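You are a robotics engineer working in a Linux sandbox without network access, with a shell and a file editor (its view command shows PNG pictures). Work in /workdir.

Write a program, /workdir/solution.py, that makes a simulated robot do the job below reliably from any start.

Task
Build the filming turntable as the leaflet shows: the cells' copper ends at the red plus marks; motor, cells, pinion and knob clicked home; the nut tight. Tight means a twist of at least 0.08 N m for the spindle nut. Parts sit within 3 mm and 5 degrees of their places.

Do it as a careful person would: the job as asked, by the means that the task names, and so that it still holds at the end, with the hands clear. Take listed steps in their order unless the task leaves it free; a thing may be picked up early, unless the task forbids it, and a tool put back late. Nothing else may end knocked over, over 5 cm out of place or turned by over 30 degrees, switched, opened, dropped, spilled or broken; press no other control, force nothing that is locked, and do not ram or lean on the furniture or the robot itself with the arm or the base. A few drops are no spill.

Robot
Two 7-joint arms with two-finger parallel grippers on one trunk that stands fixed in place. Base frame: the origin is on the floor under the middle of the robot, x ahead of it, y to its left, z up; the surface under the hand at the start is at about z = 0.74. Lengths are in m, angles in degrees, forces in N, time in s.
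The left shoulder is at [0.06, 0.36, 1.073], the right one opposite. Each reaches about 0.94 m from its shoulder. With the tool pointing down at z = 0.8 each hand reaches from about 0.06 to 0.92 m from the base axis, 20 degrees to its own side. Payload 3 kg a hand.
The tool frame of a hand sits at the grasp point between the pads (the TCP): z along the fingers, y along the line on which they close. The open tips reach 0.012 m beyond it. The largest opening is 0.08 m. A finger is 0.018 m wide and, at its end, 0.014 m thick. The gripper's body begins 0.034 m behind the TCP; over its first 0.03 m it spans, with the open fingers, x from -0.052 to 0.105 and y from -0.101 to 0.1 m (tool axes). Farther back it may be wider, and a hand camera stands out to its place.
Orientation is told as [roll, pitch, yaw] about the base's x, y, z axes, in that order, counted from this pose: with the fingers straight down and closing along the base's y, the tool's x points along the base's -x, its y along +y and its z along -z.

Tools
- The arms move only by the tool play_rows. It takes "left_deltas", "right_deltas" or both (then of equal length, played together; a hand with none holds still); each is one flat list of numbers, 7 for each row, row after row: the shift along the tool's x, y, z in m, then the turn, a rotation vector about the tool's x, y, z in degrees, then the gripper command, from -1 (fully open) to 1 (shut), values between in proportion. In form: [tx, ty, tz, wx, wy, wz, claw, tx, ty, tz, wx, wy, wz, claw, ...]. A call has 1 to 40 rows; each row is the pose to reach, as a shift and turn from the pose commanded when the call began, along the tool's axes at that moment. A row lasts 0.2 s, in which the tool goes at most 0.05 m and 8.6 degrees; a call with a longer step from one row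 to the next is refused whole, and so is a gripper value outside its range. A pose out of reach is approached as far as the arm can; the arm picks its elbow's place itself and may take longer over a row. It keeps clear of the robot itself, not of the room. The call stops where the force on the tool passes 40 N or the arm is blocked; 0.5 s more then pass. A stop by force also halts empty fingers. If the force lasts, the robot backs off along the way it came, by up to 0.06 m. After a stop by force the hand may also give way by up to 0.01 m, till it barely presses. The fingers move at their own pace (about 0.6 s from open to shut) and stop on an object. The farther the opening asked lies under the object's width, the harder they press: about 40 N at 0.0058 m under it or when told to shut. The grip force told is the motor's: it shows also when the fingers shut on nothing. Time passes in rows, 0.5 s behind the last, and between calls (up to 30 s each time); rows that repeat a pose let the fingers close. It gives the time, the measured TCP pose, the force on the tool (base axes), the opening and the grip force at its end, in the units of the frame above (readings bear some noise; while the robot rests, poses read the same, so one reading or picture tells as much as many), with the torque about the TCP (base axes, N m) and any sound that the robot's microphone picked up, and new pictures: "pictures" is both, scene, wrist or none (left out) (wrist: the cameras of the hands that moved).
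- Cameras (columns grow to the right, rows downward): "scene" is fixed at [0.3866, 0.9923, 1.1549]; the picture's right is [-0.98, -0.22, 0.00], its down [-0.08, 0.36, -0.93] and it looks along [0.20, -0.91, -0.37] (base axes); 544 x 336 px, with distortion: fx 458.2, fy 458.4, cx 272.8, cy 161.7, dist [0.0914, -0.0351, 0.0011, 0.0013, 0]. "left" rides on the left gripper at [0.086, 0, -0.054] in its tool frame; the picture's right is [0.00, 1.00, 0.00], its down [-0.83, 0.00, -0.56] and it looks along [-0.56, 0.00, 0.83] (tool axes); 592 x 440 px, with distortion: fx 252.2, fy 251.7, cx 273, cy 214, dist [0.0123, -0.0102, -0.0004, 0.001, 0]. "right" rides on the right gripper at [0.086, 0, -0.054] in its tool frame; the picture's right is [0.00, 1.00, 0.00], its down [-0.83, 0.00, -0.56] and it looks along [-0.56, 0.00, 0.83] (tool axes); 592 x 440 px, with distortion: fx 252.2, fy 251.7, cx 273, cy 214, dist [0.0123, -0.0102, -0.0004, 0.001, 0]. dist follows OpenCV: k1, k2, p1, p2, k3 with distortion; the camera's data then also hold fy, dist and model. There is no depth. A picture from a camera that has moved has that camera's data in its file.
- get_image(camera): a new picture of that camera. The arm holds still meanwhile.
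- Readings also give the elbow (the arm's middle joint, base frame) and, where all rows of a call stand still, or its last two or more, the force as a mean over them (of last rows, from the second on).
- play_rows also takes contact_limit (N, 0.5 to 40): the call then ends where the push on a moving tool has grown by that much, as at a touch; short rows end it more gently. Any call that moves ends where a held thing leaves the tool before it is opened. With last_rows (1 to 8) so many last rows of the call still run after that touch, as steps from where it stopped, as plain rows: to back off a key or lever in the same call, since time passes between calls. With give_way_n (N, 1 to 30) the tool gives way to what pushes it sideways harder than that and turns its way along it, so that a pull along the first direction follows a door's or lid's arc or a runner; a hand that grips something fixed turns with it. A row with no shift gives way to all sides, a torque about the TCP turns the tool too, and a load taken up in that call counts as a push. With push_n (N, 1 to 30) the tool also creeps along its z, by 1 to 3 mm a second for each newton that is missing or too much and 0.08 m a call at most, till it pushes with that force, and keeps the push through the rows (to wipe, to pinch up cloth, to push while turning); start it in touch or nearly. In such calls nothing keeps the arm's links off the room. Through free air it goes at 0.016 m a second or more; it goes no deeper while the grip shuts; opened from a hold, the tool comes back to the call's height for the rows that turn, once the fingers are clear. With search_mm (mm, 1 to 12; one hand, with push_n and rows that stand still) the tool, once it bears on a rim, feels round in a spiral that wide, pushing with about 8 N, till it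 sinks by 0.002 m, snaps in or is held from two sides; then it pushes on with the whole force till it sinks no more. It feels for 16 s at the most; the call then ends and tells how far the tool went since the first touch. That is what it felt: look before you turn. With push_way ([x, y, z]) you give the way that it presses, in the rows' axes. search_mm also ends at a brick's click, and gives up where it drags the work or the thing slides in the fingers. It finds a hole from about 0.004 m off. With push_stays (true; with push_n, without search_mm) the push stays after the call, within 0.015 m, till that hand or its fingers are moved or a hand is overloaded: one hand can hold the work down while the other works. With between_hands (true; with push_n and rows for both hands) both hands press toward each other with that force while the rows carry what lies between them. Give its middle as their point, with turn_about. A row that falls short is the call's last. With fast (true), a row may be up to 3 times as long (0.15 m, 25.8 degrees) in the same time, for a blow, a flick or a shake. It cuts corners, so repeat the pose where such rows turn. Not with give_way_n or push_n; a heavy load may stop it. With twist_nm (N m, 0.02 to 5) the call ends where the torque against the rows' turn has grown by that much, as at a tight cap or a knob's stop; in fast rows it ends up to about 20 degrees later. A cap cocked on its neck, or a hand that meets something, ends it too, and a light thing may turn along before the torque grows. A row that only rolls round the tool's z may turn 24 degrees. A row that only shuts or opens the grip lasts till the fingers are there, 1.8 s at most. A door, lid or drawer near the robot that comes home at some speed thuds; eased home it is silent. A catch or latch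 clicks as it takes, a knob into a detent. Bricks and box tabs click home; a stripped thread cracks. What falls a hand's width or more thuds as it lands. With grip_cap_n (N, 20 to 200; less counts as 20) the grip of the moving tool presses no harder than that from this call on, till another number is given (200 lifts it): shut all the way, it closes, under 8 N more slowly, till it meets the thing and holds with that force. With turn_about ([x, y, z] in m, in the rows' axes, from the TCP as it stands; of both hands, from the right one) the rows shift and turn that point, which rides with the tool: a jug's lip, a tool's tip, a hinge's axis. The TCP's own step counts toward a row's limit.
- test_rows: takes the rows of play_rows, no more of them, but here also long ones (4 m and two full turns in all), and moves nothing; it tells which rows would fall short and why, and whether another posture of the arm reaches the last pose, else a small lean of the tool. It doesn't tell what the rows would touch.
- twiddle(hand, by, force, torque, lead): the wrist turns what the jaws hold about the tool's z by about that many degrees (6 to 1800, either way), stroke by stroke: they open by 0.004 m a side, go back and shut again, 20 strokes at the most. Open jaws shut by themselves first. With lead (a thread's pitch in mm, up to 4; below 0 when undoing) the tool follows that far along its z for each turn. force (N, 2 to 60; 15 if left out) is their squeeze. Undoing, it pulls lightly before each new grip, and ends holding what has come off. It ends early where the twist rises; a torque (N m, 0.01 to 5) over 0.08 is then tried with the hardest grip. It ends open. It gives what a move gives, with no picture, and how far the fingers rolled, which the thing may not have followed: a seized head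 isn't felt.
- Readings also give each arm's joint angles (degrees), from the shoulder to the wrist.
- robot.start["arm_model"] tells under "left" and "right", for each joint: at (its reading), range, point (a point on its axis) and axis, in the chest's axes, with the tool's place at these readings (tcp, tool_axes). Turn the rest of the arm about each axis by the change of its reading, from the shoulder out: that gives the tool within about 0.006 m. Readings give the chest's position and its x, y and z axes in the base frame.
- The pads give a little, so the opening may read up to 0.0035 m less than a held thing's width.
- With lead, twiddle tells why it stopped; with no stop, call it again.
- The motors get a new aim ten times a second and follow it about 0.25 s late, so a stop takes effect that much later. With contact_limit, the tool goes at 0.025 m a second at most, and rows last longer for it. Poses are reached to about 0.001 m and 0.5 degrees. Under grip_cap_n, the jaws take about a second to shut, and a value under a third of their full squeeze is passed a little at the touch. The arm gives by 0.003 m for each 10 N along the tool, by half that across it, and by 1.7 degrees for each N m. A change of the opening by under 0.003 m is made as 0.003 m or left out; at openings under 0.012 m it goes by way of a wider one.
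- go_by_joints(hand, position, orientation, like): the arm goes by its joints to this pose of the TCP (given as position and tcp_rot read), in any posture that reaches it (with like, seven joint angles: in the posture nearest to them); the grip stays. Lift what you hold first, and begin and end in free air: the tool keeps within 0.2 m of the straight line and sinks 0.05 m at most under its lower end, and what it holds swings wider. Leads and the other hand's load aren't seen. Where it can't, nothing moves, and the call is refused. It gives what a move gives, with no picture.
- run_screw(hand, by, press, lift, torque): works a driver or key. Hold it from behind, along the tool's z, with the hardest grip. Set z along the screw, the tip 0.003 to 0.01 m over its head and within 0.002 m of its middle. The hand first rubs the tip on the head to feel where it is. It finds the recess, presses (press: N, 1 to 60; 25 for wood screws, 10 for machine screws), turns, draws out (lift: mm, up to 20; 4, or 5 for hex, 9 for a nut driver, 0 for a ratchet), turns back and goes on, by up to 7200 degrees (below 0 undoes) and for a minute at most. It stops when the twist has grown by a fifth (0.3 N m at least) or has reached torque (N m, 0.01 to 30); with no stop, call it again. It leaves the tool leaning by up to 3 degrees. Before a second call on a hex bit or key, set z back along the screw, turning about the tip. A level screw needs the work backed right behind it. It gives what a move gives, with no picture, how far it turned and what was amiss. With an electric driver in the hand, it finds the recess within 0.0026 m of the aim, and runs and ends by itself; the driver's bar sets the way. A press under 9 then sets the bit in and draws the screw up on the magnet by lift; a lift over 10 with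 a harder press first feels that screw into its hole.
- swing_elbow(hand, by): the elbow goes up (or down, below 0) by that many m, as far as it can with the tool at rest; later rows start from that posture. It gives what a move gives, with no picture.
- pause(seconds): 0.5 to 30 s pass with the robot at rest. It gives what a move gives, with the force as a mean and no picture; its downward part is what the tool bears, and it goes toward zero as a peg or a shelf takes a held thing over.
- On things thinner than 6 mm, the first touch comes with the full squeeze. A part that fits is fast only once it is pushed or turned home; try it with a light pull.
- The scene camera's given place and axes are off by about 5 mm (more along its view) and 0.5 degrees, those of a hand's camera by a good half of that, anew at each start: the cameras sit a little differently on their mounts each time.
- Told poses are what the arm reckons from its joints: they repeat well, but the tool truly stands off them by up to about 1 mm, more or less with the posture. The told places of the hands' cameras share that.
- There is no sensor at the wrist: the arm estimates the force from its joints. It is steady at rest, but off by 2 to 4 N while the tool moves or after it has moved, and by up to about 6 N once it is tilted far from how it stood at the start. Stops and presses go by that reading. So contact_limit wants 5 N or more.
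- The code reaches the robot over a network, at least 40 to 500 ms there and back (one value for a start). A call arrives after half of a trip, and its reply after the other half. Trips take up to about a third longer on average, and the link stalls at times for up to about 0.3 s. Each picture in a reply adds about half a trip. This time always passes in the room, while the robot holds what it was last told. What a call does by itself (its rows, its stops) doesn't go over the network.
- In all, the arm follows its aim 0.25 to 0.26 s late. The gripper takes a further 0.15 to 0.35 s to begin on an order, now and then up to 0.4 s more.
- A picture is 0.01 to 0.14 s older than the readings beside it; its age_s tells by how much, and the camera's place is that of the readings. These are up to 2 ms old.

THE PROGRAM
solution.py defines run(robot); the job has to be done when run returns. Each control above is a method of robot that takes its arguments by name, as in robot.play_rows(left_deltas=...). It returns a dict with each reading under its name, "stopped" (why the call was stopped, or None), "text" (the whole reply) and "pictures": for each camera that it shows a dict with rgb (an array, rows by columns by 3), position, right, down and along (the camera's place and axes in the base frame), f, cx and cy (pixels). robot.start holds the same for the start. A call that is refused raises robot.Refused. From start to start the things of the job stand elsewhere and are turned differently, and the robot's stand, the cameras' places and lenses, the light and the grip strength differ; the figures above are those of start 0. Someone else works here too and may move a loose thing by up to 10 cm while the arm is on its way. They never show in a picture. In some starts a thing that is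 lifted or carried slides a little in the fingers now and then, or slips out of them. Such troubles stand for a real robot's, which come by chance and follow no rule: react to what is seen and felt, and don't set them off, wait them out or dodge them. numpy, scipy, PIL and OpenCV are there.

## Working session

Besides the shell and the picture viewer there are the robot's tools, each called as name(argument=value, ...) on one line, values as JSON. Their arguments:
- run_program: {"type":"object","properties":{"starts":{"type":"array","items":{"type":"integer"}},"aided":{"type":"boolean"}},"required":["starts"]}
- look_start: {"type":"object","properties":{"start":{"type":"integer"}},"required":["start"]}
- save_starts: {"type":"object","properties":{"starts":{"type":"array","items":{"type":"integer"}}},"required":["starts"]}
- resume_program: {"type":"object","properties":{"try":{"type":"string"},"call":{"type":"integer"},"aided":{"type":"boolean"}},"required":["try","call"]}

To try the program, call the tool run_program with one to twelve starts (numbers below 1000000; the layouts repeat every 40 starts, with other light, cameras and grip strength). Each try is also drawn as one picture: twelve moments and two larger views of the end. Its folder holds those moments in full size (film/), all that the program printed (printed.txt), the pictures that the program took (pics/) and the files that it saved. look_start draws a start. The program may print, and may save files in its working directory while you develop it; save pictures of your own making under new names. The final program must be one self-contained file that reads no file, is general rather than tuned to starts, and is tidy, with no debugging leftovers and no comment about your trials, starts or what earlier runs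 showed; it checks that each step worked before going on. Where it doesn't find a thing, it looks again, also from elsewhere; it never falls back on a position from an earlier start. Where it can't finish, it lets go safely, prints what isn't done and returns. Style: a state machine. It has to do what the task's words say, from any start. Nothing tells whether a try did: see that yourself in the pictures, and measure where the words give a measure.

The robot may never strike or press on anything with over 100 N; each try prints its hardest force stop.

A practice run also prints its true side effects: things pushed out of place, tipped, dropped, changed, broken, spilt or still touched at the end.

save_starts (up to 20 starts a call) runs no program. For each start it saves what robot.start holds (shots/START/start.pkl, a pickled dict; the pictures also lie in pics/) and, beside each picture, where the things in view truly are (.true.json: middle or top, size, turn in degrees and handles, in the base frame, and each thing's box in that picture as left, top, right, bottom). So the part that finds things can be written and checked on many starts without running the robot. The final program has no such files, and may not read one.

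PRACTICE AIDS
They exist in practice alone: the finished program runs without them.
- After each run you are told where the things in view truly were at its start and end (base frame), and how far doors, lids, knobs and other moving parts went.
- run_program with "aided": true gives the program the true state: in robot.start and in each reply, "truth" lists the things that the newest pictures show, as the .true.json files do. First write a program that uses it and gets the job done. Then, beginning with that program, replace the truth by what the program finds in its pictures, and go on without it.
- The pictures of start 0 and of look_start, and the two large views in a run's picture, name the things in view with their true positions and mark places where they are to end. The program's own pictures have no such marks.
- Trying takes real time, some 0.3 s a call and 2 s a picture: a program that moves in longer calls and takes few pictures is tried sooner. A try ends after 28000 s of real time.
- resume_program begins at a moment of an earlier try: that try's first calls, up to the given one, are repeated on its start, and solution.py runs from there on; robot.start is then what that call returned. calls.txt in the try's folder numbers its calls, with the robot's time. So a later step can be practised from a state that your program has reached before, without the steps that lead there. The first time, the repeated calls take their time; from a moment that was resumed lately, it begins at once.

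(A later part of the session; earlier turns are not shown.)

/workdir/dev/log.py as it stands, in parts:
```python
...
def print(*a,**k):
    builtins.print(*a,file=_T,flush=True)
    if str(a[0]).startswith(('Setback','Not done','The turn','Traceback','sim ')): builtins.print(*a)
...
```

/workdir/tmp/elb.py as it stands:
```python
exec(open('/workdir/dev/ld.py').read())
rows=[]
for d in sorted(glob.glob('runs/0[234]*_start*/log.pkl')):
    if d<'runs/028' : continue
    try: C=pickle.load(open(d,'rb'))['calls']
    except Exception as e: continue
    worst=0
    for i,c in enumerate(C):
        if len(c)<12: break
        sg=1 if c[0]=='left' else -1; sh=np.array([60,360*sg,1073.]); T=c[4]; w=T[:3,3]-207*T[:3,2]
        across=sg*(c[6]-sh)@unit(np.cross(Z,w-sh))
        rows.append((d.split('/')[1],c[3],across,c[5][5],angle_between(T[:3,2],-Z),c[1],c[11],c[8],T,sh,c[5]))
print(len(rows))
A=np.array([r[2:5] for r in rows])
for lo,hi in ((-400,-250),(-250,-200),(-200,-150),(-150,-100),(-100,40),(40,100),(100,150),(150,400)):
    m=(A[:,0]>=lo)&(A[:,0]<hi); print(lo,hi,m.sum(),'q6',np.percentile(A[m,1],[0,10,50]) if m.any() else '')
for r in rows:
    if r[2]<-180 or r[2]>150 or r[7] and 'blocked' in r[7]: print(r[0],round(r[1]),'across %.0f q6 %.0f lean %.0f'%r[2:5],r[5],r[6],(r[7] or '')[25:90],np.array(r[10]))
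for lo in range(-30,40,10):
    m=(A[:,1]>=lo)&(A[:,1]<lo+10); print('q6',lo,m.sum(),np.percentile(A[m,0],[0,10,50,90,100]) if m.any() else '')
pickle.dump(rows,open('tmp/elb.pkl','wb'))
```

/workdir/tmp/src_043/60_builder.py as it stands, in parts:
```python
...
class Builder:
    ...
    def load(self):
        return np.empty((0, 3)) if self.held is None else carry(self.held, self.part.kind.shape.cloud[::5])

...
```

run_program(starts=[252,271,274,242,243,246,248,250,251,255,256,257], aided=true)

```text
start 252: the program ran to its end; ended at 1050 s after 545 calls; force stops 0; side effects: none; picture: runs/043_start252/film.png
truly, at the start (base frame, m): small gear middle [0.456, -0.153, 0.746], turned 171.0 degrees; large gear middle [0.655, -0.345, 0.755], turned 66.0 degrees; orange roller middle [0.751, 0.081, 0.756], turned -110.0 degrees; orange roller middle [0.747, -0.036, 0.756], turned -62.0 degrees; orange roller middle [0.718, 0.197, 0.756], turned 25.0 degrees; black platter middle [0.712, 0.429, 0.759], turned -83.0 degrees; display plinth middle [0.709, -0.095, 0.764], turned 84.0 degrees; gear motor middle [0.511, -0.085, 0.761], turned 115.0 degrees; green cell middle [0.514, 0.224, 0.755], turned 103.0 degrees; green cell middle [0.595, 0.21, 0.759], turned -90.0 degrees; brass pinion middle [0.62, -0.105, 0.759], turned -90.0 degrees; speed knob middle [0.475, -0.236, 0.751], turned 96.0 degrees; spindle nut middle [0.704, -0.272, 0.754], turned 12.0 degrees; turntable housing middle [0.607, 0.045, 0.78], turned -90.0 degrees; blue kit board middle [0.655, 0.045, 0.753], turned -90.0 degrees
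truly, at the end (base frame, m): black platter middle [0.624, 0.044, 0.794], turned -56.0 degrees; display plinth middle [0.624, 0.044, 0.806], turned 162.0 degrees; speed knob middle [0.516, 0.047, 0.778], turned -14.0 degrees; spindle nut middle [0.624, 0.044, 0.809], turned 70.0 degrees
Setback: the roller is not where it was
The turntable is built.
sim 1050 s, cpu 87 s, rss 348 MB, elbow out [200, 288]

start 271: the program ran to its end; ended at 1220 s after 483 calls; force stops 0; side effects: none; picture: runs/043_start271/film.png
truly, at the start (base frame, m): small gear middle [0.544, -0.085, 0.754], turned -31.0 degrees; large gear middle [0.68, -0.13, 0.762], turned -90.0 degrees; orange roller middle [0.8, 0.164, 0.756], turned 106.0 degrees; orange roller middle [0.849, 0.273, 0.756], turned 11.0 degrees; orange roller middle [0.734, 0.307, 0.756], turned 44.0 degrees; black platter middle [0.735, 0.474, 0.759], turned 40.0 degrees; display plinth middle [0.759, -0.051, 0.764], turned 72.0 degrees; gear motor middle [0.553, -0.159, 0.761], turned 37.0 degrees; green cell middle [0.557, 0.337, 0.755], turned -92.0 degrees; green cell middle [0.645, 0.26, 0.759], turned -90.0 degrees; brass pinion middle [0.67, -0.055, 0.759], turned -90.0 degrees; speed knob middle [0.52, -0.276, 0.751], turned 95.0 degrees; spindle nut middle [0.807, -0.204, 0.754], turned 157.0 degrees; turntable housing middle [0.657, 0.095, 0.78], turned -90.0 degrees; blue kit board middle [0.705, 0.095, 0.753], turned -90.0 degrees
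truly, at the end (base frame, m): black platter middle [0.67, 0.095, 0.794], turned 81.0 degrees; display plinth middle [0.67, 0.095, 0.806], turned 91.0 degrees; speed knob middle [0.563, 0.095, 0.778], turned 111.0 degrees; spindle nut middle [0.671, 0.095, 0.809], turned -119.0 degrees
The turntable is built.
sim 1220 s, cpu 76 s, rss 351 MB, elbow out [175, 295]

start 274: the program ran to its end; ended at 1032 s after 535 calls; force stops 0; side effects: none; picture: runs/043_start274/film.png
truly, at the start (base frame, m): small gear middle [0.544, -0.108, 0.754], turned -1.0 degrees; large gear middle [0.735, -0.294, 0.755], turned 153.0 degrees; orange roller middle [0.81, 0.186, 0.756], turned -127.0 degrees; orange roller middle [0.721, 0.214, 0.756], turned -179.0 degrees; orange roller middle [0.847, 0.077, 0.756], turned 75.0 degrees; black platter middle [0.725, 0.476, 0.759], turned 73.0 degrees; display plinth middle [0.811, -0.094, 0.764], turned -168.0 degrees; gear motor middle [0.57, -0.062, 0.761], turned 169.0 degrees; green cell middle [0.558, 0.312, 0.755], turned -117.0 degrees; green cell middle [0.645, 0.26, 0.759], turned -90.0 degrees; brass pinion middle [0.67, -0.055, 0.759], turned -90.0 degrees; speed knob middle [0.524, -0.222, 0.751], turned 88.0 degrees; spindle nut middle [0.822, -0.197, 0.754], turned 18.0 degrees; turntable housing middle [0.657, 0.095, 0.78], turned -90.0 degrees; blue kit board middle [0.705, 0.095, 0.753], turned -90.0 degrees
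truly, at the end (base frame, m): black platter middle [0.673, 0.097, 0.794], turned 158.0 degrees; display plinth middle [0.673, 0.096, 0.806], turned -150.0 degrees; speed knob middle [0.565, 0.099, 0.778], turned 157.0 degrees; spindle nut middle [0.673, 0.097, 0.809], turned 165.0 degrees
Setback: the small gear is not where it was
Setback: the right hand did not get there: out of reach
The turntable is built.
sim 1032 s, cpu 87 s, rss 362 MB, elbow out [175, 301]

start 242: the program ran to its end; ended at 1051 s after 452 calls; force stops 0; side effects: none; picture: runs/043_start242/film.png
truly, at the start (base frame, m): small gear middle [0.519, -0.205, 0.746], turned 0.0 degrees; large gear middle [0.797, -0.293, 0.755], turned -39.0 degrees; orange roller middle [0.783, 0.145, 0.756], turned -55.0 degrees; orange roller middle [0.831, -0.071, 0.756], turned 34.0 degrees; orange roller middle [0.826, 0.068, 0.756], turned -124.0 degrees; black platter middle [0.732, 0.383, 0.758], turned -59.0 degrees; display plinth middle [0.752, -0.145, 0.764], turned 98.0 degrees; gear motor middle [0.463, -0.16, 0.753], turned -36.0 degrees; green cell middle [0.563, 0.178, 0.755], turned -32.0 degrees; green cell middle [0.645, 0.16, 0.759], turned -90.0 degrees; brass pinion middle [0.67, -0.155, 0.759], turned -90.0 degrees; speed knob middle [0.633, -0.402, 0.756], turned 60.0 degrees; spindle nut middle [0.722, -0.376, 0.754], turned -135.0 degrees; turntable housing middle [0.657, -0.005, 0.78], turned -90.0 degrees; blue kit board middle [0.705, -0.005, 0.753], turned -90.0 degrees
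truly, at the end (base frame, m): black platter middle [0.675, -0.004, 0.794], turned -8.0 degrees; display plinth middle [0.675, -0.004, 0.806], turned 117.0 degrees; speed knob middle [0.566, -0.004, 0.778], turned 60.0 degrees; spindle nut middle [0.674, -0.004, 0.809], turned -82.0 degrees
Setback: the roller is not where it was
The turntable is built.
sim 1050 s, cpu 78 s, rss 353 MB, elbow out [237, 224]

start 243: the program ran to its end; ended at 1001 s after 477 calls; force stops 0; side effects: none; picture: runs/043_start243/film.png
truly, at the start (base frame, m): small gear middle [0.595, -0.209, 0.754], turned 85.0 degrees; large gear middle [0.77, -0.28, 0.755], turned 29.0 degrees; orange roller middle [0.819, 0.042, 0.756], turned -61.0 degrees; orange roller middle [0.776, 0.248, 0.756], turned 160.0 degrees; orange roller middle [0.682, 0.199, 0.756], turned -28.0 degrees; black platter middle [0.794, 0.404, 0.761], turned -120.0 degrees; display plinth middle [0.829, -0.117, 0.764], turned -17.0 degrees; gear motor middle [0.433, -0.18, 0.753], turned -120.0 degrees; green cell middle [0.559, 0.281, 0.755], turned -4.0 degrees; green cell middle [0.645, 0.21, 0.759], turned -90.0 degrees; brass pinion middle [0.67, -0.105, 0.759], turned -90.0 degrees; speed knob middle [0.562, -0.274, 0.756], turned -5.0 degrees; spindle nut middle [0.673, -0.344, 0.754], turned -131.0 degrees; turntable housing middle [0.657, 0.045, 0.78], turned -90.0 degrees; blue kit board middle [0.705, 0.045, 0.753], turned -90.0 degrees; turntable leaflet middle [0.975, 0.045, 0.873], turned -90.0 degrees
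truly, at the end (base frame, m): black platter middle [0.674, 0.045, 0.794], turned -141.0 degrees; display plinth middle [0.675, 0.045, 0.806], turned -8.0 degrees; speed knob middle [0.566, 0.045, 0.778], turned -4.0 degrees
Setback: the right hand did not get there: stopped in row 6 (right hand): the held thing left the tool; the commanded pose is now the measured one
The turntable is built.
sim 1001 s, cpu 82 s, rss 355 MB, elbow out [197, 303]

start 246: the program ran to its end; ended at 1060 s after 479 calls; force stops 2, the hardest at 40 N; side effects: none; picture: runs/043_start246/film.png
truly, at the start (base frame, m): small gear middle [0.527, -0.209, 0.754], turned -84.0 degrees; large gear middle [0.661, -0.43, 0.755], turned -97.0 degrees; orange roller middle [0.795, 0.152, 0.756], turned 136.0 degrees; orange roller middle [0.786, -0.012, 0.756], turned -62.0 degrees; orange roller middle [0.767, -0.072, 0.756], turned 156.0 degrees; black platter middle [0.71, 0.3, 0.762], turned 92.0 degrees; display plinth middle [0.756, -0.258, 0.764], turned 127.0 degrees; gear motor middle [0.433, -0.172, 0.753], turned -9.0 degrees; green cell middle [0.524, 0.196, 0.755], turned 111.0 degrees; green cell middle [0.58, 0.179, 0.755], turned -127.0 degrees; brass pinion middle [0.62, -0.205, 0.759], turned -90.0 degrees; speed knob middle [0.569, -0.4, 0.756], turned 11.0 degrees; spindle nut middle [0.645, -0.358, 0.754], turned -176.0 degrees; turntable housing middle [0.607, -0.055, 0.78], turned -90.0 degrees; blue kit board middle [0.655, -0.055, 0.753], turned -90.0 degrees
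truly, at the end (base frame, m): black platter middle [0.628, -0.062, 0.794], turned 118.0 degrees; display plinth middle [0.628, -0.063, 0.806], turned -144.0 degrees; speed knob middle [0.519, -0.06, 0.778], turned 10.0 degrees; spindle nut middle [0.627, -0.062, 0.809], turned -159.0 degrees
The turntable is built.
sim 1060 s, cpu 79 s, rss 362 MB, elbow out [296, 196]

start 248: the program ran to its end; ended at 1035 s after 461 calls; force stops 0; side effects: none; picture: runs/043_start248/film.png
truly, at the start (base frame, m): small gear middle [0.554, -0.246, 0.754], turned -139.0 degrees; large gear middle [0.694, -0.305, 0.755], turned -90.0 degrees; orange roller middle [0.771, 0.116, 0.756], turned 32.0 degrees; orange roller middle [0.732, 0.149, 0.756], turned -45.0 degrees; orange roller middle [0.803, 0.01, 0.756], turned -170.0 degrees; black platter middle [0.67, 0.346, 0.763], turned 170.0 degrees; display plinth middle [0.777, -0.223, 0.764], turned -58.0 degrees; gear motor middle [0.504, -0.207, 0.761], turned -4.0 degrees; green cell middle [0.473, 0.173, 0.752], turned 164.0 degrees; green cell middle [0.595, 0.16, 0.759], turned -90.0 degrees; brass pinion middle [0.62, -0.155, 0.759], turned -90.0 degrees; speed knob middle [0.459, -0.327, 0.748], turned 30.0 degrees; spindle nut middle [0.62, -0.379, 0.754], turned -117.0 degrees; turntable housing middle [0.607, -0.005, 0.78], turned -90.0 degrees; blue kit board middle [0.655, -0.005, 0.753], turned -90.0 degrees
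truly, at the end (base frame, m): black platter middle [0.62, -0.007, 0.794], turned 104.0 degrees; display plinth middle [0.62, -0.007, 0.806], turned 69.0 degrees; speed knob middle [0.513, -0.001, 0.778], turned 26.0 degrees
The turntable is built.
sim 1035 s, cpu 75 s, rss 348 MB, elbow out [245, 245]

start 250: the program ran to its end; ended at 1012 s after 458 calls; force stops 0; side effects: none; picture: runs/043_start250/film.png
truly, at the start (base frame, m): small gear middle [0.607, -0.077, 0.754], turned 174.0 degrees; large gear middle [0.784, -0.273, 0.755], turned -87.0 degrees; orange roller middle [0.78, -0.113, 0.756], turned 151.0 degrees; orange roller middle [0.824, 0.136, 0.756], turned -38.0 degrees; orange roller middle [0.83, 0.184, 0.756], turned 86.0 degrees; black platter middle [0.741, 0.357, 0.763], turned -178.0 degrees; display plinth middle [0.822, -0.001, 0.764], turned -9.0 degrees; gear motor middle [0.541, -0.097, 0.761], turned -102.0 degrees; green cell middle [0.586, 0.165, 0.755], turned -19.0 degrees; green cell middle [0.645, 0.21, 0.759], turned -90.0 degrees; brass pinion middle [0.67, -0.105, 0.759], turned -90.0 degrees; speed knob middle [0.571, -0.225, 0.756], turned 102.0 degrees; spindle nut middle [0.829, -0.207, 0.754], turned 180.0 degrees; turntable housing middle [0.657, 0.045, 0.78], turned -90.0 degrees; blue kit board middle [0.705, 0.045, 0.753], turned -90.0 degrees
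truly, at the end (base frame, m): black platter middle [0.671, 0.043, 0.794], turned 61.0 degrees; display plinth middle [0.671, 0.043, 0.806], turned -40.0 degrees; speed knob middle [0.563, 0.045, 0.778], turned 101.0 degrees; spindle nut middle [0.671, 0.043, 0.809], turned -91.0 degrees
The turntable is built.
sim 1012 s, cpu 82 s, rss 345 MB, elbow out [229, 280]

start 251: the program ran to its end; ended at 1037 s after 468 calls; force stops 0; side effects: none; picture: runs/043_start251/film.png
truly, at the start (base frame, m): small gear middle [0.605, -0.27, 0.761], turned -90.0 degrees; large gear middle [0.766, -0.404, 0.755], turned -159.0 degrees; orange roller middle [0.728, 0.139, 0.756], turned -179.0 degrees; orange roller middle [0.841, 0.132, 0.756], turned 106.0 degrees; orange roller middle [0.708, 0.064, 0.756], turned -26.0 degrees; black platter middle [0.712, 0.289, 0.763], turned 81.0 degrees; display plinth middle [0.777, -0.198, 0.764], turned 139.0 degrees; gear motor middle [0.654, -0.32, 0.761], turned -100.0 degrees; green cell middle [0.542, 0.116, 0.755], turned 122.0 degrees; green cell middle [0.646, 0.101, 0.76], turned -99.0 degrees; brass pinion middle [0.67, -0.205, 0.759], turned -90.0 degrees; speed knob middle [0.564, -0.342, 0.756], turned 110.0 degrees; spindle nut middle [0.746, -0.282, 0.754], turned -149.0 degrees; turntable housing middle [0.657, -0.055, 0.78], turned -90.0 degrees; blue kit board middle [0.705, -0.055, 0.753], turned -90.0 degrees
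truly, at the end (base frame, m): black platter middle [0.673, -0.056, 0.794], turned 20.0 degrees; display plinth middle [0.673, -0.057, 0.806], turned 160.0 degrees; speed knob middle [0.566, -0.055, 0.778], turned 110.0 degrees; spindle nut middle [0.674, -0.056, 0.809], turned -80.0 degrees
The turntable is built.
sim 1037 s, cpu 83 s, rss 350 MB, elbow out [306, 204]

start 255: the program ran to its end; ended at 1092 s after 514 calls; force stops 0; side effects: none; picture: runs/043_start255/film.png
truly, at the start (base frame, m): small gear middle [0.451, -0.102, 0.746], turned 122.0 degrees; large gear middle [0.773, -0.281, 0.755], turned -154.0 degrees; orange roller middle [0.734, 0.12, 0.756], turned -119.0 degrees; orange roller middle [0.658, 0.142, 0.756], turned 74.0 degrees; orange roller middle [0.744, 0.076, 0.756], turned -67.0 degrees; black platter middle [0.701, 0.293, 0.763], turned -1.0 degrees; display plinth middle [0.778, -0.184, 0.764], turned 106.0 degrees; gear motor middle [0.508, -0.255, 0.761], turned -34.0 degrees; green cell middle [0.533, 0.206, 0.755], turned 88.0 degrees; green cell middle [0.595, 0.16, 0.759], turned -90.0 degrees; brass pinion middle [0.62, -0.155, 0.759], turned -90.0 degrees; speed knob middle [0.595, -0.381, 0.756], turned -94.0 degrees; spindle nut middle [0.672, -0.343, 0.754], turned -9.0 degrees; turntable housing middle [0.607, -0.005, 0.78], turned -90.0 degrees; blue kit board middle [0.655, -0.005, 0.753], turned -90.0 degrees; turntable leaflet middle [0.934, 0.005, 0.873], turned -90.0 degrees
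truly, at the end (base frame, m): black platter middle [0.62, -0.006, 0.794], turned -8.0 degrees; display plinth middle [0.62, -0.005, 0.806], turned 164.0 degrees; speed knob middle [0.512, -0.001, 0.778], turned -97.0 degrees
Setback: the small gear is not between the fingers
Setback: the small gear is not where it was
Setback: the nut is not tight
The turntable is built.
sim 1092 s, cpu 84 s, rss 343 MB, elbow out [253, 251]

start 256: the program ran to its end; ended at 980 s after 455 calls; force stops 0; side effects: none; picture: runs/043_start256/film.png
truly, at the start (base frame, m): small gear middle [0.542, -0.079, 0.754], turned 8.0 degrees; large gear middle [0.649, -0.254, 0.755], turned 93.0 degrees; orange roller middle [0.758, 0.231, 0.756], turned 65.0 degrees; orange roller middle [0.747, -0.097, 0.756], turned -50.0 degrees; orange roller middle [0.765, 0.178, 0.756], turned -91.0 degrees; black platter middle [0.639, 0.402, 0.762], turned 90.0 degrees; display plinth middle [0.776, -0.014, 0.764], turned 148.0 degrees; gear motor middle [0.428, -0.112, 0.753], turned 130.0 degrees; green cell middle [0.497, 0.201, 0.755], turned 10.0 degrees; green cell middle [0.595, 0.21, 0.759], turned -90.0 degrees; brass pinion middle [0.62, -0.105, 0.759], turned -90.0 degrees; speed knob middle [0.525, -0.321, 0.756], turned 29.0 degrees; spindle nut middle [0.71, -0.178, 0.754], turned 34.0 degrees; turntable housing middle [0.607, 0.045, 0.78], turned -90.0 degrees; blue kit board middle [0.655, 0.045, 0.753], turned -90.0 degrees; turntable leaflet middle [0.925, 0.045, 0.873], turned -90.0 degrees
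truly, at the end (base frame, m): black platter middle [0.625, 0.041, 0.794], turned 113.0 degrees; display plinth middle [0.625, 0.041, 0.806], turned -163.0 degrees; speed knob middle [0.517, 0.045, 0.778], turned -106.0 degrees; spindle nut middle [0.625, 0.042, 0.809], turned 125.0 degrees
The turntable is built.
sim 980 s, cpu 70 s, rss 356 MB, elbow out [228, 246]

start 257: the program ran to its end; ended at 1024 s after 475 calls; force stops 0; side effects: none; picture: runs/043_start257/film.png
truly, at the start (base frame, m): small gear middle [0.633, -0.127, 0.754], turned -91.0 degrees; large gear middle [0.794, -0.329, 0.755], turned 132.0 degrees; orange roller middle [0.77, 0.148, 0.756], turned 133.0 degrees; orange roller middle [0.807, 0.069, 0.756], turned -129.0 degrees; orange roller middle [0.731, 0.112, 0.756], turned 70.0 degrees; black platter middle [0.767, 0.349, 0.762], turned 152.0 degrees; display plinth middle [0.748, -0.214, 0.764], turned -145.0 degrees; gear motor middle [0.582, -0.148, 0.761], turned 24.0 degrees; green cell middle [0.549, 0.218, 0.755], turned -90.0 degrees; green cell middle [0.595, 0.208, 0.755], turned 43.0 degrees; brass pinion middle [0.67, -0.155, 0.759], turned -90.0 degrees; speed knob middle [0.624, -0.366, 0.756], turned -69.0 degrees; spindle nut middle [0.829, -0.24, 0.754], turned 166.0 degrees; turntable housing middle [0.657, -0.005, 0.78], turned -90.0 degrees; blue kit board middle [0.705, -0.005, 0.753], turned -90.0 degrees
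truly, at the end (base frame, m): black platter middle [0.674, -0.005, 0.794], turned -108.0 degrees; display plinth middle [0.674, -0.006, 0.806], turned -45.0 degrees; speed knob middle [0.566, -0.005, 0.778], turned -69.0 degrees; spindle nut middle [0.674, -0.005, 0.809], turned -106.0 degrees
The turntable is built.
sim 1024 s, cpu 83 s, rss 351 MB, elbow out [259, 233]
```

```bash
cd /workdir; for s in runs/043_start*; do echo $s $(grep -o "snap" $s/trace.txt | wc -l) $(grep -o "pop" $s/trace.txt | wc -l) $(grep -c "THUMB" $s/trace.txt) $(grep -c "passed its limit" $s/trace.txt); done; grep -n -B3 -A7 "Setback" runs/043_start274/trace.txt | cut -c1-220; echo;  grep -n -B5 -A6 "passed its limit" runs/043_start246/trace.txt | cut -c1-200; echo; grep -n -B12 -A14 "not tight" runs/043_start255/trace.txt | cut -c1-200; echo; grep -n -B4 -A12 "Setback" runs/043_start243/trace.txt | cut -c1-200
```

```text
runs/043_start242 5 0 0 0
runs/043_start243 5 0 0 0
runs/043_start246 5 0 1 2
runs/043_start248 5 0 1 0
runs/043_start250 5 0 0 0
runs/043_start251 5 0 0 0
runs/043_start252 5 0 2 0
runs/043_start255 5 0 0 0
runs/043_start256 5 0 0 0
runs/043_start257 6 1 1 0
runs/043_start271 5 0 1 0
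runs/043_start274 5 0 0 0
49-       {'push_n': 4}  rise 0.4 F [1.2 2.1 6.4] w 16.1 
50- 250 c146 PRESS pinion 
51- 253 c150 CHECK pinion  H [675.2  96.2 748.6] yaw 0.3 q 0.37 true [675.  96.] 0.0 | off [ 0.  -0.3  0.7] ang 0.6 q 0.49 true off [-0.5 -0.2  0. ] tilt 0
52:Setback: the small gear is not where it was
53- 260 c155 LOCATE small gear [ 544.  -107.4  753.6] tilt 0 yaw 0  err [-41.   74.6  -0.4] true tilt 0 yaw -1.0
54- 286 c175 SURVEY small gear H [674.9  97.3 747.4] yaw 0.5 board [705.2  96.8] pla[725 476] pli[811 -93] lar[ 737 -293] sma[ 585 -181] rol[811 187] rol[849  79] rol[721 216] nut[ 823 -196] kno[ 529 -222]
55-        errors pla 2 pli 1 lar 2 sma 2 rol 2 rol 3 rol 2 nut 1 kno 6
56- 300 c182 LOCATE small gear [ 585.1 -181.7  754.8] tilt 0 yaw 0  err [0.1 0.3 0.8] true tilt 0 yaw -1.0
57- 300 c182 PLAN small gear right cost 4.7 lean 0/0 seat w 13 in hand [ 0.   0.  12.8]
58-       {'contact_limit': 6}  F [-0.1  0.9  0.6] w 20.3 
59- 310 c188 PICK small gear held [ 0.1  0.  13.4] pitch 0.1 w 11.5 true [ 0.6 -0.6 13.5]
--
120- 615 c367 SET_DOWN knob 
121-       {}  F [-1.  -1.7 -0.8] w 80.1  right hand out of reach, approached as far as the arm can: row 2 (row 2: joint 6, 7 at its end (1 is at the shoulder); short by 0.005 m and 7.0 degrees)
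122- 616 c368 LOCATE knob MISHAP at [578.7 -41.8 811.7] elbow [ 314.2 -225.2 1227. ]
123:Setback: the right hand did not get there: out of reach
124-       {}  F [-0.6 -1.7  4.3] w 80.1  right hand out of reach, approached as far as the arm can: row 2 (row 2: joint 6, 7 at its end (1 is at the shoulder); short by 0.016 m and 1.0 degrees)
125- 617 c369 RECOVER knob 
126-       {}  F [-0.2 -2.1  3.1] w 80.1  right hand out of reach, approached as far as the arm can: row 1 (row 1: joint 6, 7 at its end (1 is at the shoulder); short by 0.024 m and 0.0 degrees)
127- 642 c389 SURVEY knob H [674.2  97.7 747.1] yaw -0.0 board [705.2  96.8] pla[725 477] pli[812 -93] nut[ 823 -197] kno[580 -42]
128-        errors pla 1 pli 1 nut 2 kno 1
129- 650 c394 LOCATE knob [579.7 -40.3 756.8] tilt 0 yaw 0  err [0.7 1.7 0.8] true tilt 0 yaw 38.0
130- 650 c394 PLAN knob left cost 0.4 lean 0/0 seat w 22 in hand [0. 0. 7.]

71- 388 c204 PRESS small gear 
72- 396 c210 CHECK small gear  H [627.4 -61.3 748.1] yaw -0.9 q 0.41 true [628.  -61.3] -1.0 | off [ 0.4  0.1 -0. ] ang 1.3 q 0.43 true off [ 0.8  0.1 -0. ] tilt 0
73- 404 c214 LOCATE large gear [ 660.9 -430.3  754.7] tilt 0 yaw 0  err [-0.1 -0.3 -0.3] true tilt 0 yaw -97.0
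74- 404 c214 PLAN large gear right cost 2.0 lean 0/0 seat w 23 in hand [ 0.  0. 12.]
75-       {'contact_limit': 6}  F [-0.2  0.8 -1. ] w 31.9 
76:       {}  rise -24.3 F [-0.5  0.9 -0. ] w 23.1 the force on the tool passed its limit at 40 N (the readings are from after the stop)
77- 416 c221 PICK large gear held [ 0.4  0.  11.8] pitch -0.2 w 23.1 true [ 0.5  0.7 11.4]
78- 430 c229 ALIGN large gear held [ 0.4  0.  11.8] pitch -0.2 w 23.1 true [ 0.3  0.1 11.6] H [627.3 -61.3 748.4] yaw -0.8 q 0.41 true [628.  -61.3] -1.0 REL [ 0.6 -0.5  0.6] tilt 0
79-       {'contact_limit': 6}  rise -0.8 F [0.3 0.4 0.7] w 23.1 
80- 437 c230 INSERT large gear 
81- 437 c230 PRESS large gear 
82- 446 c237 CHECK large gear  H [627.5 -61.4 748.3] yaw -0.8 q 0.39 true [628.  -61.3] -1.0 | off [-0.1  0.3 -0.9] ang 1.7 q 0.46 true off [-0.5  0.4 -0.3] tilt 0
--
86- 479 c252 PICK roller held [0.7 0.  5.6] pitch -0.1 w 16.2 true [ 2.  -0.7  5.7]
87-       {'contact_limit': 6}  rise -0.0 F [0.2 0.9 1.5] w 16.2 touch
88- 495 c259 SET_DOWN roller 
89- 502 c264 LOCATE roller [522.5  20.  755.7] tilt 90 yaw -37  err [ 1.5  0.  -0.3] true tilt 0 yaw -36.0
90- 502 c264 PLAN roller left cost 2.1 lean 0/0 seat w 16 in hand [0. 0. 5.]
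91:       {'contact_limit': 6}  F [0.6 0.3 0.8] w 24.1 the force on the tool passed its limit at 40 N (the readings are from after the stop)
92- 514 c270 PICK roller held [-0.2  0.   5.7] pitch -0.1 w 14.7 true [ 0.9 -2.1  5.4]
93- 524 c276 ALIGN roller held [-0.2  0.   5.7] pitch -0.1 w 14.7 true [ 1.4 -0.1  6.1] H [629.  -60.7 748. ] yaw -1.1 q 0.37 true [628.  -61.3] -1.0 REL [-2.3 -1.  -0.5] tilt 2
94-       {'contact_limit': 6}  rise 12.7 F [0.6 1.1 0.1] w 14.7 touch
95-       {'push_n': 8}  rise 12.6 F [-1.5  1.9  7.7] w 14.7 
96-       {'push_n': 8, 'search_mm': 3}  rise 0.0 F [-0.7  1.6  6.9] w 14.7 it sank and bears again, or is held from two sides the left tool went since the first touch: [-0.0034, -0.0006, -0.0126]
97- 534 c279 INSERT roller 

150-       {'contact_limit': 6}  rise 7.5 F [ 0.4  0.6 -0.5] w 24.8 touch
151- 830 c453 INSERT nut 
152-       {'by': 900.0}  rise 4.8 F [ 1.1 -0.  -0.3] w 39.4  fingers rolled: 900.0
153-       {'contact_limit': 6}  rise 4.9 F [ 1.3  0.1 -0.2] w 39.4 
154-       {'by': 900.0}  rise 2.6 F [-0.2  0.2 -0.5] w 38.4  fingers rolled: 900.0
155-       {'contact_limit': 6}  rise 0.8 F [-0.2 -0.2 -0.3] w 38.4 
156-       {'by': 900.0}  rise -0.4 F [ 0.2  0.  -1.3] w 38.1 the twist at the wrist rose to the torque asked for fingers rolled: 312.0
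157-       {'contact_limit': 6}  rise -0.4 F [ 0.2  0.  -1.4] w 38.1 
158- 983 c459 SCREW nut 
159-       {'push_n': 8}  rise 0.2 F [-1.5 -0.3  7.6] w 24.8 
160-       {'push_n': 8, 'twist_nm': 0.16}  rise -0.7 F [ 0.6 -0.8  7.7] w 25.2 
161- 992 c462 TIGHTEN nut 
162:Setback: the nut is not tight
163-1000 c468 CHECK nut  H [619.9  -5.8 748.5] yaw -2.3 q 0.51 true [620.   -5.6] -2.0 | off [ 0.4 -0.2 -0.3] ang 0.6 q 0.68 true off [ 0.3 -0.2 -0.3] tilt 0
164-1007 c472 LOCATE nut [619.8  -5.7 809.6] tilt 0 yaw 0  err [-0.2  0.3  0.6] true tilt 0 yaw 79.0
165-1007 c472 PLAN nut right cost 1.7 lean 0/0 seat w 26 in hand [0.  0.  7.5]
166-       {'contact_limit': 6}  F [ 0.1 -0.6 -0.7] w 34.0 
167-1018 c478 PICK nut held [-0.3  0.   7.6] pitch -0.1 w 24.8 true [-0.2 -0.3  8. ]
168-       {'by': 900.0}  rise 0.0 F [ 0.4 -1.  -0.7] w 38.9 the twist at the wrist rose to the torque asked for fingers rolled: 1.0
169-       {'contact_limit': 6}  rise 0.0 F [ 0.2 -1.1 -0.6] w 38.9 
170-1031 c480 SCREW nut 
171-       {'push_n': 8}  rise -0.1 F [-2.  -2.3  7.8] w 24.8 
172-       {'push_n': 8, 'twist_nm': 0.1}  rise -0.2 F [-0.7  0.1  0.3] w 24.8 the torque grew by the amount asked
173-1036 c483 TIGHTEN nut 
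174-1044 c489 CHECK nut  H [619.8  -5.7 748.6] yaw -0.8 q 0.53 true [620.   -5.6] -2.0 | off [ 0.7  0.7 -0.5] ang 0.3 q 0.68 true off [ 0.4  0.1 -0.4] tilt 0
175-1050 c493 LOCATE plinth [ 777.7 -184.1  764.3] tilt 0 yaw 0  err [-0.3 -0.1  0.3] true tilt 0 yaw 106.0
176-1050 c493 PLAN plinth right cost 1.8 lean 0/0 seat w 56 in hand [ 0.  0. 14.]

43-       {'contact_limit': 6}  F [0.4 0.1 1. ] w 25.8 
44- 253 c137 PICK pinion held [-0.3  0.   9.9] pitch -0.0 w 15.9 true [ 0.9  0.6 10.2]
45-       {}  rise 50.6 F [0.6 0.6 0.3] w 0.0 the held thing left the tool
46- 256 c139 ALIGN pinion MISHAP at [683.4 -53.8 837.2] elbow [ 306.9 -243.1 1251. ]
47:Setback: the right hand did not get there: stopped in row 6 (right hand): the held thing left the tool; the commanded pose is now the measured one
48- 258 c140 RECOVER pinion 
49- 285 c160 SURVEY pinion H [675.8  45.6 746.5] yaw 0.3 board [705.   46.2] pla[792 405] pli[ 831 -118] lar[ 770 -281] sma[ 595 -210] rol[683 201] rol[821  42] rol[777 249] pin[675 -86] nut[ 673 -345
50-        errors pla 4 pli 3 lar 1 sma 1 rol 2 rol 2 rol 1 pin 2 nut 1 kno 2
51- 302 c167 LOCATE pinion [674.1 -85.7 753.1] tilt 0 yaw 0  err [ 0.1 -0.7  1.1] true tilt 0 yaw -129.0
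52- 302 c167 PLAN pinion right cost 2.5 lean 5/5 seat w 17 in hand [0.  0.  8.3]
53-       {'contact_limit': 6}  F [-1.1  0.8 -0.3] w 25.2 
54- 311 c173 PICK pinion held [-0.3  0.   8.1] pitch 0.1 w 16.2 true [-1.1  0.5  9.3]
55- 320 c179 ALIGN pinion held [-0.3  0.   8.1] pitch 0.1 w 16.2 true [-0.5  0.7  8.9] H [675.7  44.8 748. ] yaw 0.1 q 0.36 true [675.  46.] 0.0 REL [-0.4  0.6 -0.6] tilt 1
56-       {'contact_limit': 6}  rise 2.2 F [0.1 0.3 2.2] w 16.2 touch
57- 323 c180 INSERT pinion 
58-       {'push_n': 8}  rise 2.0 F [-1.  -0.5  7.3] w 16.2 
59-       {'push_n': 24}  rise -0.1 F [-3.1 -1.1 21.1] w 16.2  heard: snap
```

```bash
cd /workdir && python3 - <<'E'
import pickle,numpy as np
np.set_printoptions(precision=2,suppress=True,linewidth=200)
for d,a,b in(('043_start274',585,625),):
  L=pickle.load(open('/workdir/runs/%s/log.pkl'%d,'rb'))
  for c in L['calls']:
    if a<c[3]<b: print(c[0],c[1],round(c[3],1),c[4][:3,3],'z',c[4][:3,2],np.array(c[5]),c[6],(c[8] or '')[:30],c[11])
E
for s in 252 271 274; do grep "PLAN knob" runs/043_start$s/trace.txt; done
sed -i "s/if d<'runs\/028' : continue/if d<'runs\/043' : continue/" tmp/elb.py; python3 tmp/elb.py | head -12; grep -n -B3 -A3 "is not where" runs/043_start2{42,52}/trace.txt runs/042_start228/trace.txt | cut -c1-330
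```

```text
right play_rows 587.1 [ 519.8 -216.8  807.3] z [ 0.22 -0.01 -0.98] [  5.   19.7   6.  143.5 -47.    6.6 -46.3] [ 241.8 -335.1 1343. ]  PICK
right play_rows 588.9 [ 506.3 -217.7  804.7] z [ 0.42 -0.02 -0.91] [  24.    21.7  -13.1  135.5 -119.     1.9    2. ] [ 243.  -299.1 1337.1]  PICK
right play_rows 590.4 [ 494.5 -219.2  802.5] z [ 0.61 -0.03 -0.79] [  22.8   18.3   -5.4  141.  -143.5   18.5    3.3] [ 225.9 -298.9 1347.1]  PICK
right play_rows 592.0 [ 484.8 -219.7  800.5] z [ 0.73 -0.03 -0.68] [  30.3   17.1   -8.5  147.  -148.2   32.    -8.5] [ 214.1 -284.  1350.7]  PICK
right play_rows 593.5 [ 518.3 -221.4  784. ] z [ 0.74 -0.02 -0.68] [  27.8   23.    -8.   140.5 -152.2   31.    -6.6] [ 241.2 -277.1 1332. ]  PICK
right play_rows 596.3 [ 518.6 -221.   755.8] z [ 0.74 -0.02 -0.68] [  27.2   27.8   -6.8  138.9 -153.5   33.9   -4.2] [ 260.1 -268.1 1313.9]  PICK
right play_rows 598.2 [ 518.5 -221.   755.8] z [ 0.74 -0.02 -0.68] [  27.2   27.8   -6.8  138.9 -153.5   33.9   -4.2] [ 260.1 -268.1 1313.9]  PICK
right play_rows 599.6 [ 518.4 -221.3  767.1] z [ 0.74 -0.02 -0.68] [  27.3   25.8   -7.1  139.6 -153.    32.8   -5.2] [ 253.1 -271.9 1321.9]  SET_DOWN
right play_rows 601.4 [ 529.5 -187.8  795.5] z [ 0.65  0.04 -0.76] [  20.9   23.4   -1.4  134.1 -149.5   19.6   11.4] [ 249.  -290.1 1330.1]  SET_DOWN
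right play_rows 602.9 [ 544.  -144.8  799. ] z [ 0.53  0.13 -0.84] [  14.4   27.7    4.9  125.  -141.4    7.6   30.6] [ 270.9 -299.1 1314. ]  SET_DOWN
right swing_elbow 603.8 [ 544.  -145.   798.8] z [ 0.53  0.13 -0.84] [  14.4   27.7    4.9  125.  -141.5    7.6   30.6] [ 270.9 -299.1 1314. ]  SET_DOWN
right play_rows 605.4 [ 559.  -101.9  802.3] z [ 0.4   0.23 -0.89] [  14.8   33.     2.9  117.7 -119.5   -4.8   38.1] [ 291.9 -294.  1293. ]  SET_DOWN
right swing_elbow 606.2 [ 559.5 -102.1  801.9] z [ 0.4   0.23 -0.89] [  14.8   33.2    2.8  117.6 -119.5   -4.9   38. ] [ 293.  -294.  1291.9]  SET_DOWN
right play_rows 607.8 [572.  -58.9 803.7] z [ 0.25  0.31 -0.92] [  41.6   44.9  -26.6  102.  -112.8  -30.7   76.4] [ 290. -205. 1245.]  SET_DOWN
right play_rows 609.3 [579.4 -42.5 778.9] z [ 0.2   0.35 -0.91] [  33.3   49.8  -16.6   93.6 -120.4  -30.8   94. ] [ 316.7 -218.8 1217. ]  SET_DOWN
right play_rows 611.7 [579.3 -42.7 766. ] z [ 0.2   0.35 -0.91] [  32.4   51.1  -15.6   93.3 -119.3  -29.8   92.4] [ 321.9 -219.9 1210. ] stopped in row 9 (right hand): SET_DOWN
right play_rows 613.2 [579.3 -42.6 766. ] z [ 0.2   0.35 -0.91] [  32.4   51.1  -15.6   93.3 -119.3  -29.8   92.4] [ 321.9 -219.9 1210. ]  SET_DOWN
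right play_rows 614.6 [579.1 -42.5 810.9] z [ 0.2   0.35 -0.91] [  34.6   46.4  -17.6   93.6 -125.   -32.8   99.3] [ 307.  -220.  1234.1]  SET_DOWN
right play_rows 616.3 [578.7 -41.8 811.7] z [ 0.18  0.31 -0.93] [  30.6   47.3   -9.3   87.4 -144.6  -33.   118.7] [ 314.2 -225.2 1227. ]  LOCATE
right play_rows 617.2 [577.2 -42.3 825.6] z [ 0.19  0.31 -0.93] [  31.    45.2   -9.8   89.  -144.5  -32.9  118.5] [ 307.9 -227.2 1238. ]  RECOVER
right play_rows 618.0 [575.9 -44.  836.7] z [ 0.2   0.31 -0.93] [  31.2   43.4  -10.1   90.4 -144.4  -32.8  118.3] [ 304.1 -229.  1247. ]  SURVEY
right go_by_joints 622.1 [ 580.  -360.5 1030.6] z [ 0.  0. -1.] [  6.5  -2.1  -6.4 127.4  -0.4  54.7   0.4] [ 130.9 -361.  1391.9]  SURVEY
right play_rows 623.5 [ 525.  -386.3  969.7] z [-0.34  0.   -0.94] [  4.8   4.8  -7.8 125.7  -0.3  69.6  -3. ] [ 168.9 -362.  1381. ]  SURVEY
 672 c401 PLAN knob left cost 9.6 lean 42/30 STAGE w 22 in hand [1.5 0.  7.8]
 714 c431 PLAN knob left cost 0.3 lean 0/0 seat w 22 in hand [0. 0. 7.]
 716 c322 PLAN knob right cost 9.5 lean 12/50 STAGE w 22 in hand [-2.   0.   5.3]
 760 c342 PLAN knob right cost 0.4 lean 0/0 seat w 22 in hand [0. 0. 7.]
 582 c347 PLAN knob right cost 9.4 lean 48/25 STAGE w 22 in hand [1.4 0.  7.9]
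 650 c394 PLAN knob left cost 0.4 lean 0/0 seat w 22 in hand [0. 0. 7.]
4156
-400 -250 0 q6 
-250 -200 0 q6 
-200 -150 0 q6 
-150 -100 7 q6 [42.6  42.66 44.2 ]
-100 40 3551 q6 [-33.   24.7  40.8]
40 100 594 q6 [-8.6  22.76 39.05]
100 150 4 q6 [47.3 47.3 47.5]
150 400 0 q6 
q6 -30 2 [-5.49 -5.48 -5.46 -5.44 -5.44]
q6 -20 0 
q6 -10 23 [-46.41 -46.06  -5.    50.9   51.87]
runs/043_start242/trace.txt-92- 545 c272 INSERT roller 
runs/043_start242/trace.txt-93- 545 c272 PRESS roller 
runs/043_start242/trace.txt-94- 554 c278 CHECK roller  H [676.   -5.1 748.3] yaw -0.6 q 0.38 true [675.  -4.] 0.0 | off [-0.1  0.  -0.4] ang 0.1 q 0.29 true off [-0.7  1.1 -0.4] tilt 23
runs/043_start242/trace.txt:95:Setback: the roller is not where it was
runs/043_start242/trace.txt-96- 562 c282 LOCATE roller [784.  144.  754.7] tilt 90 yaw 135  err [25.  45.  -1.3] true tilt 0 yaw -56.0
runs/043_start242/trace.txt-97- 594 c302 SURVEY roller H [674.   -3.7 748.4] yaw -0.1 board [704.1  -5.3] pla[732 379] pli[ 751 -145] rol[757  98] nut[ 722 -375] kno[ 632 -401]
runs/043_start242/trace.txt-98-        errors pla 4 pli 1 rol 4 nut 1 kno 1
--
runs/043_start252/trace.txt-78- 395 c234 INSERT large gear 
runs/043_start252/trace.txt-79- 395 c234 PRESS large gear 
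runs/043_start252/trace.txt-80- 402 c240 CHECK large gear  H [624.3  45.1 748.2] yaw -0.5 q 0.39 true [625.   44.7] -1.0 | off [-0.1  0.6 -0.5] ang 1.6 q 0.47 true off [ 0.6 -0.2 -0.2] tilt 0
runs/043_start252/trace.txt:81:Setback: the roller is not where it was
runs/043_start252/trace.txt-82- 421 c250 LOCATE roller [750.7  80.7 757.3] tilt 90 yaw 60  err [-34.3 -39.3   1.3] true tilt 0 yaw -110.0
runs/043_start252/trace.txt-83- 448 c270 SURVEY roller H [624.3  44.4 748.4] yaw -1.0 board [654.9  44.5] pla[713 427] pli[709 -95] rol[718 196] rol[784 119] rol[747 -36] nut[ 704 -271] kno[ 478 -237]
runs/043_start252/trace.txt-84-        errors pla 2 pli 1 rol 2 rol 2 rol 1 nut 1 kno 13
--
runs/042_start228/trace.txt-78- 426 c239 INSERT large gear 
runs/042_start228/trace.txt-79- 426 c239 PRESS large gear 
runs/042_start228/trace.txt-80- 434 c245 CHECK large gear  H [673.9  44.3 748.1] yaw -0.3 q 0.38 true [674.  45.] 0.0 | off [-0.1 -0.2 -0.4] ang 1.0 q 0.46 true off [ 0.2  0.7 -0.1] tilt 0
runs/042_start228/trace.txt:81:Setback: the roller is not where it was
runs/042_start228/trace.txt-82- 454 c255 LOCATE roller [794.7  97.3 756. ] tilt 90 yaw 135  err [-48.3 -39.7   0. ] true tilt 0 yaw -53.0
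runs/042_start228/trace.txt-83- 484 c275 SURVEY roller H [674.4  44.6 748.3] yaw -0.1 board [704.7  44.6] pla[743 425] pli[813  21] rol[843 136] rol[735 175] rol[768 245] nut[ 729 -179] kno[ 541 -259]
runs/042_start228/trace.txt-84-        errors pla 3 pli 2 rol 2 rol 1 rol 1 nut 1 kno 2
```

```bash
cd /workdir && python3 - <<'E'
import pickle,glob,numpy as np
for d in sorted(glob.glob('runs/0[234]*_start*/log.pkl')):
    if d<'runs/028': continue
    C=pickle.load(open(d,'rb'))['calls']
    if len(C[0])<12: continue
    x=[(round(c[3]),c[11][:4],round(c[5][4]),round(c[5][5])) for c in C if abs(c[5][4])>90]
    if x: print(d[5:-8],len(x),x[0],max(x,key=lambda v:abs(v[2])),x[-1])
E
```

```text
034_start105 57 (701, 'SET_', -95, 24) (1405, 'SET_', 160, 20) (1660, 'RECO', -90, 26)
035_start76 4 (1082, 'SET_', -100, 32) (1086, 'SET_', -103, 31) (1088, 'SET_', -99, 32)
043_start274 20 (589, 'PICK', -119, 2) (596, 'PICK', -154, 34) (618, 'SURV', -144, -33)
```

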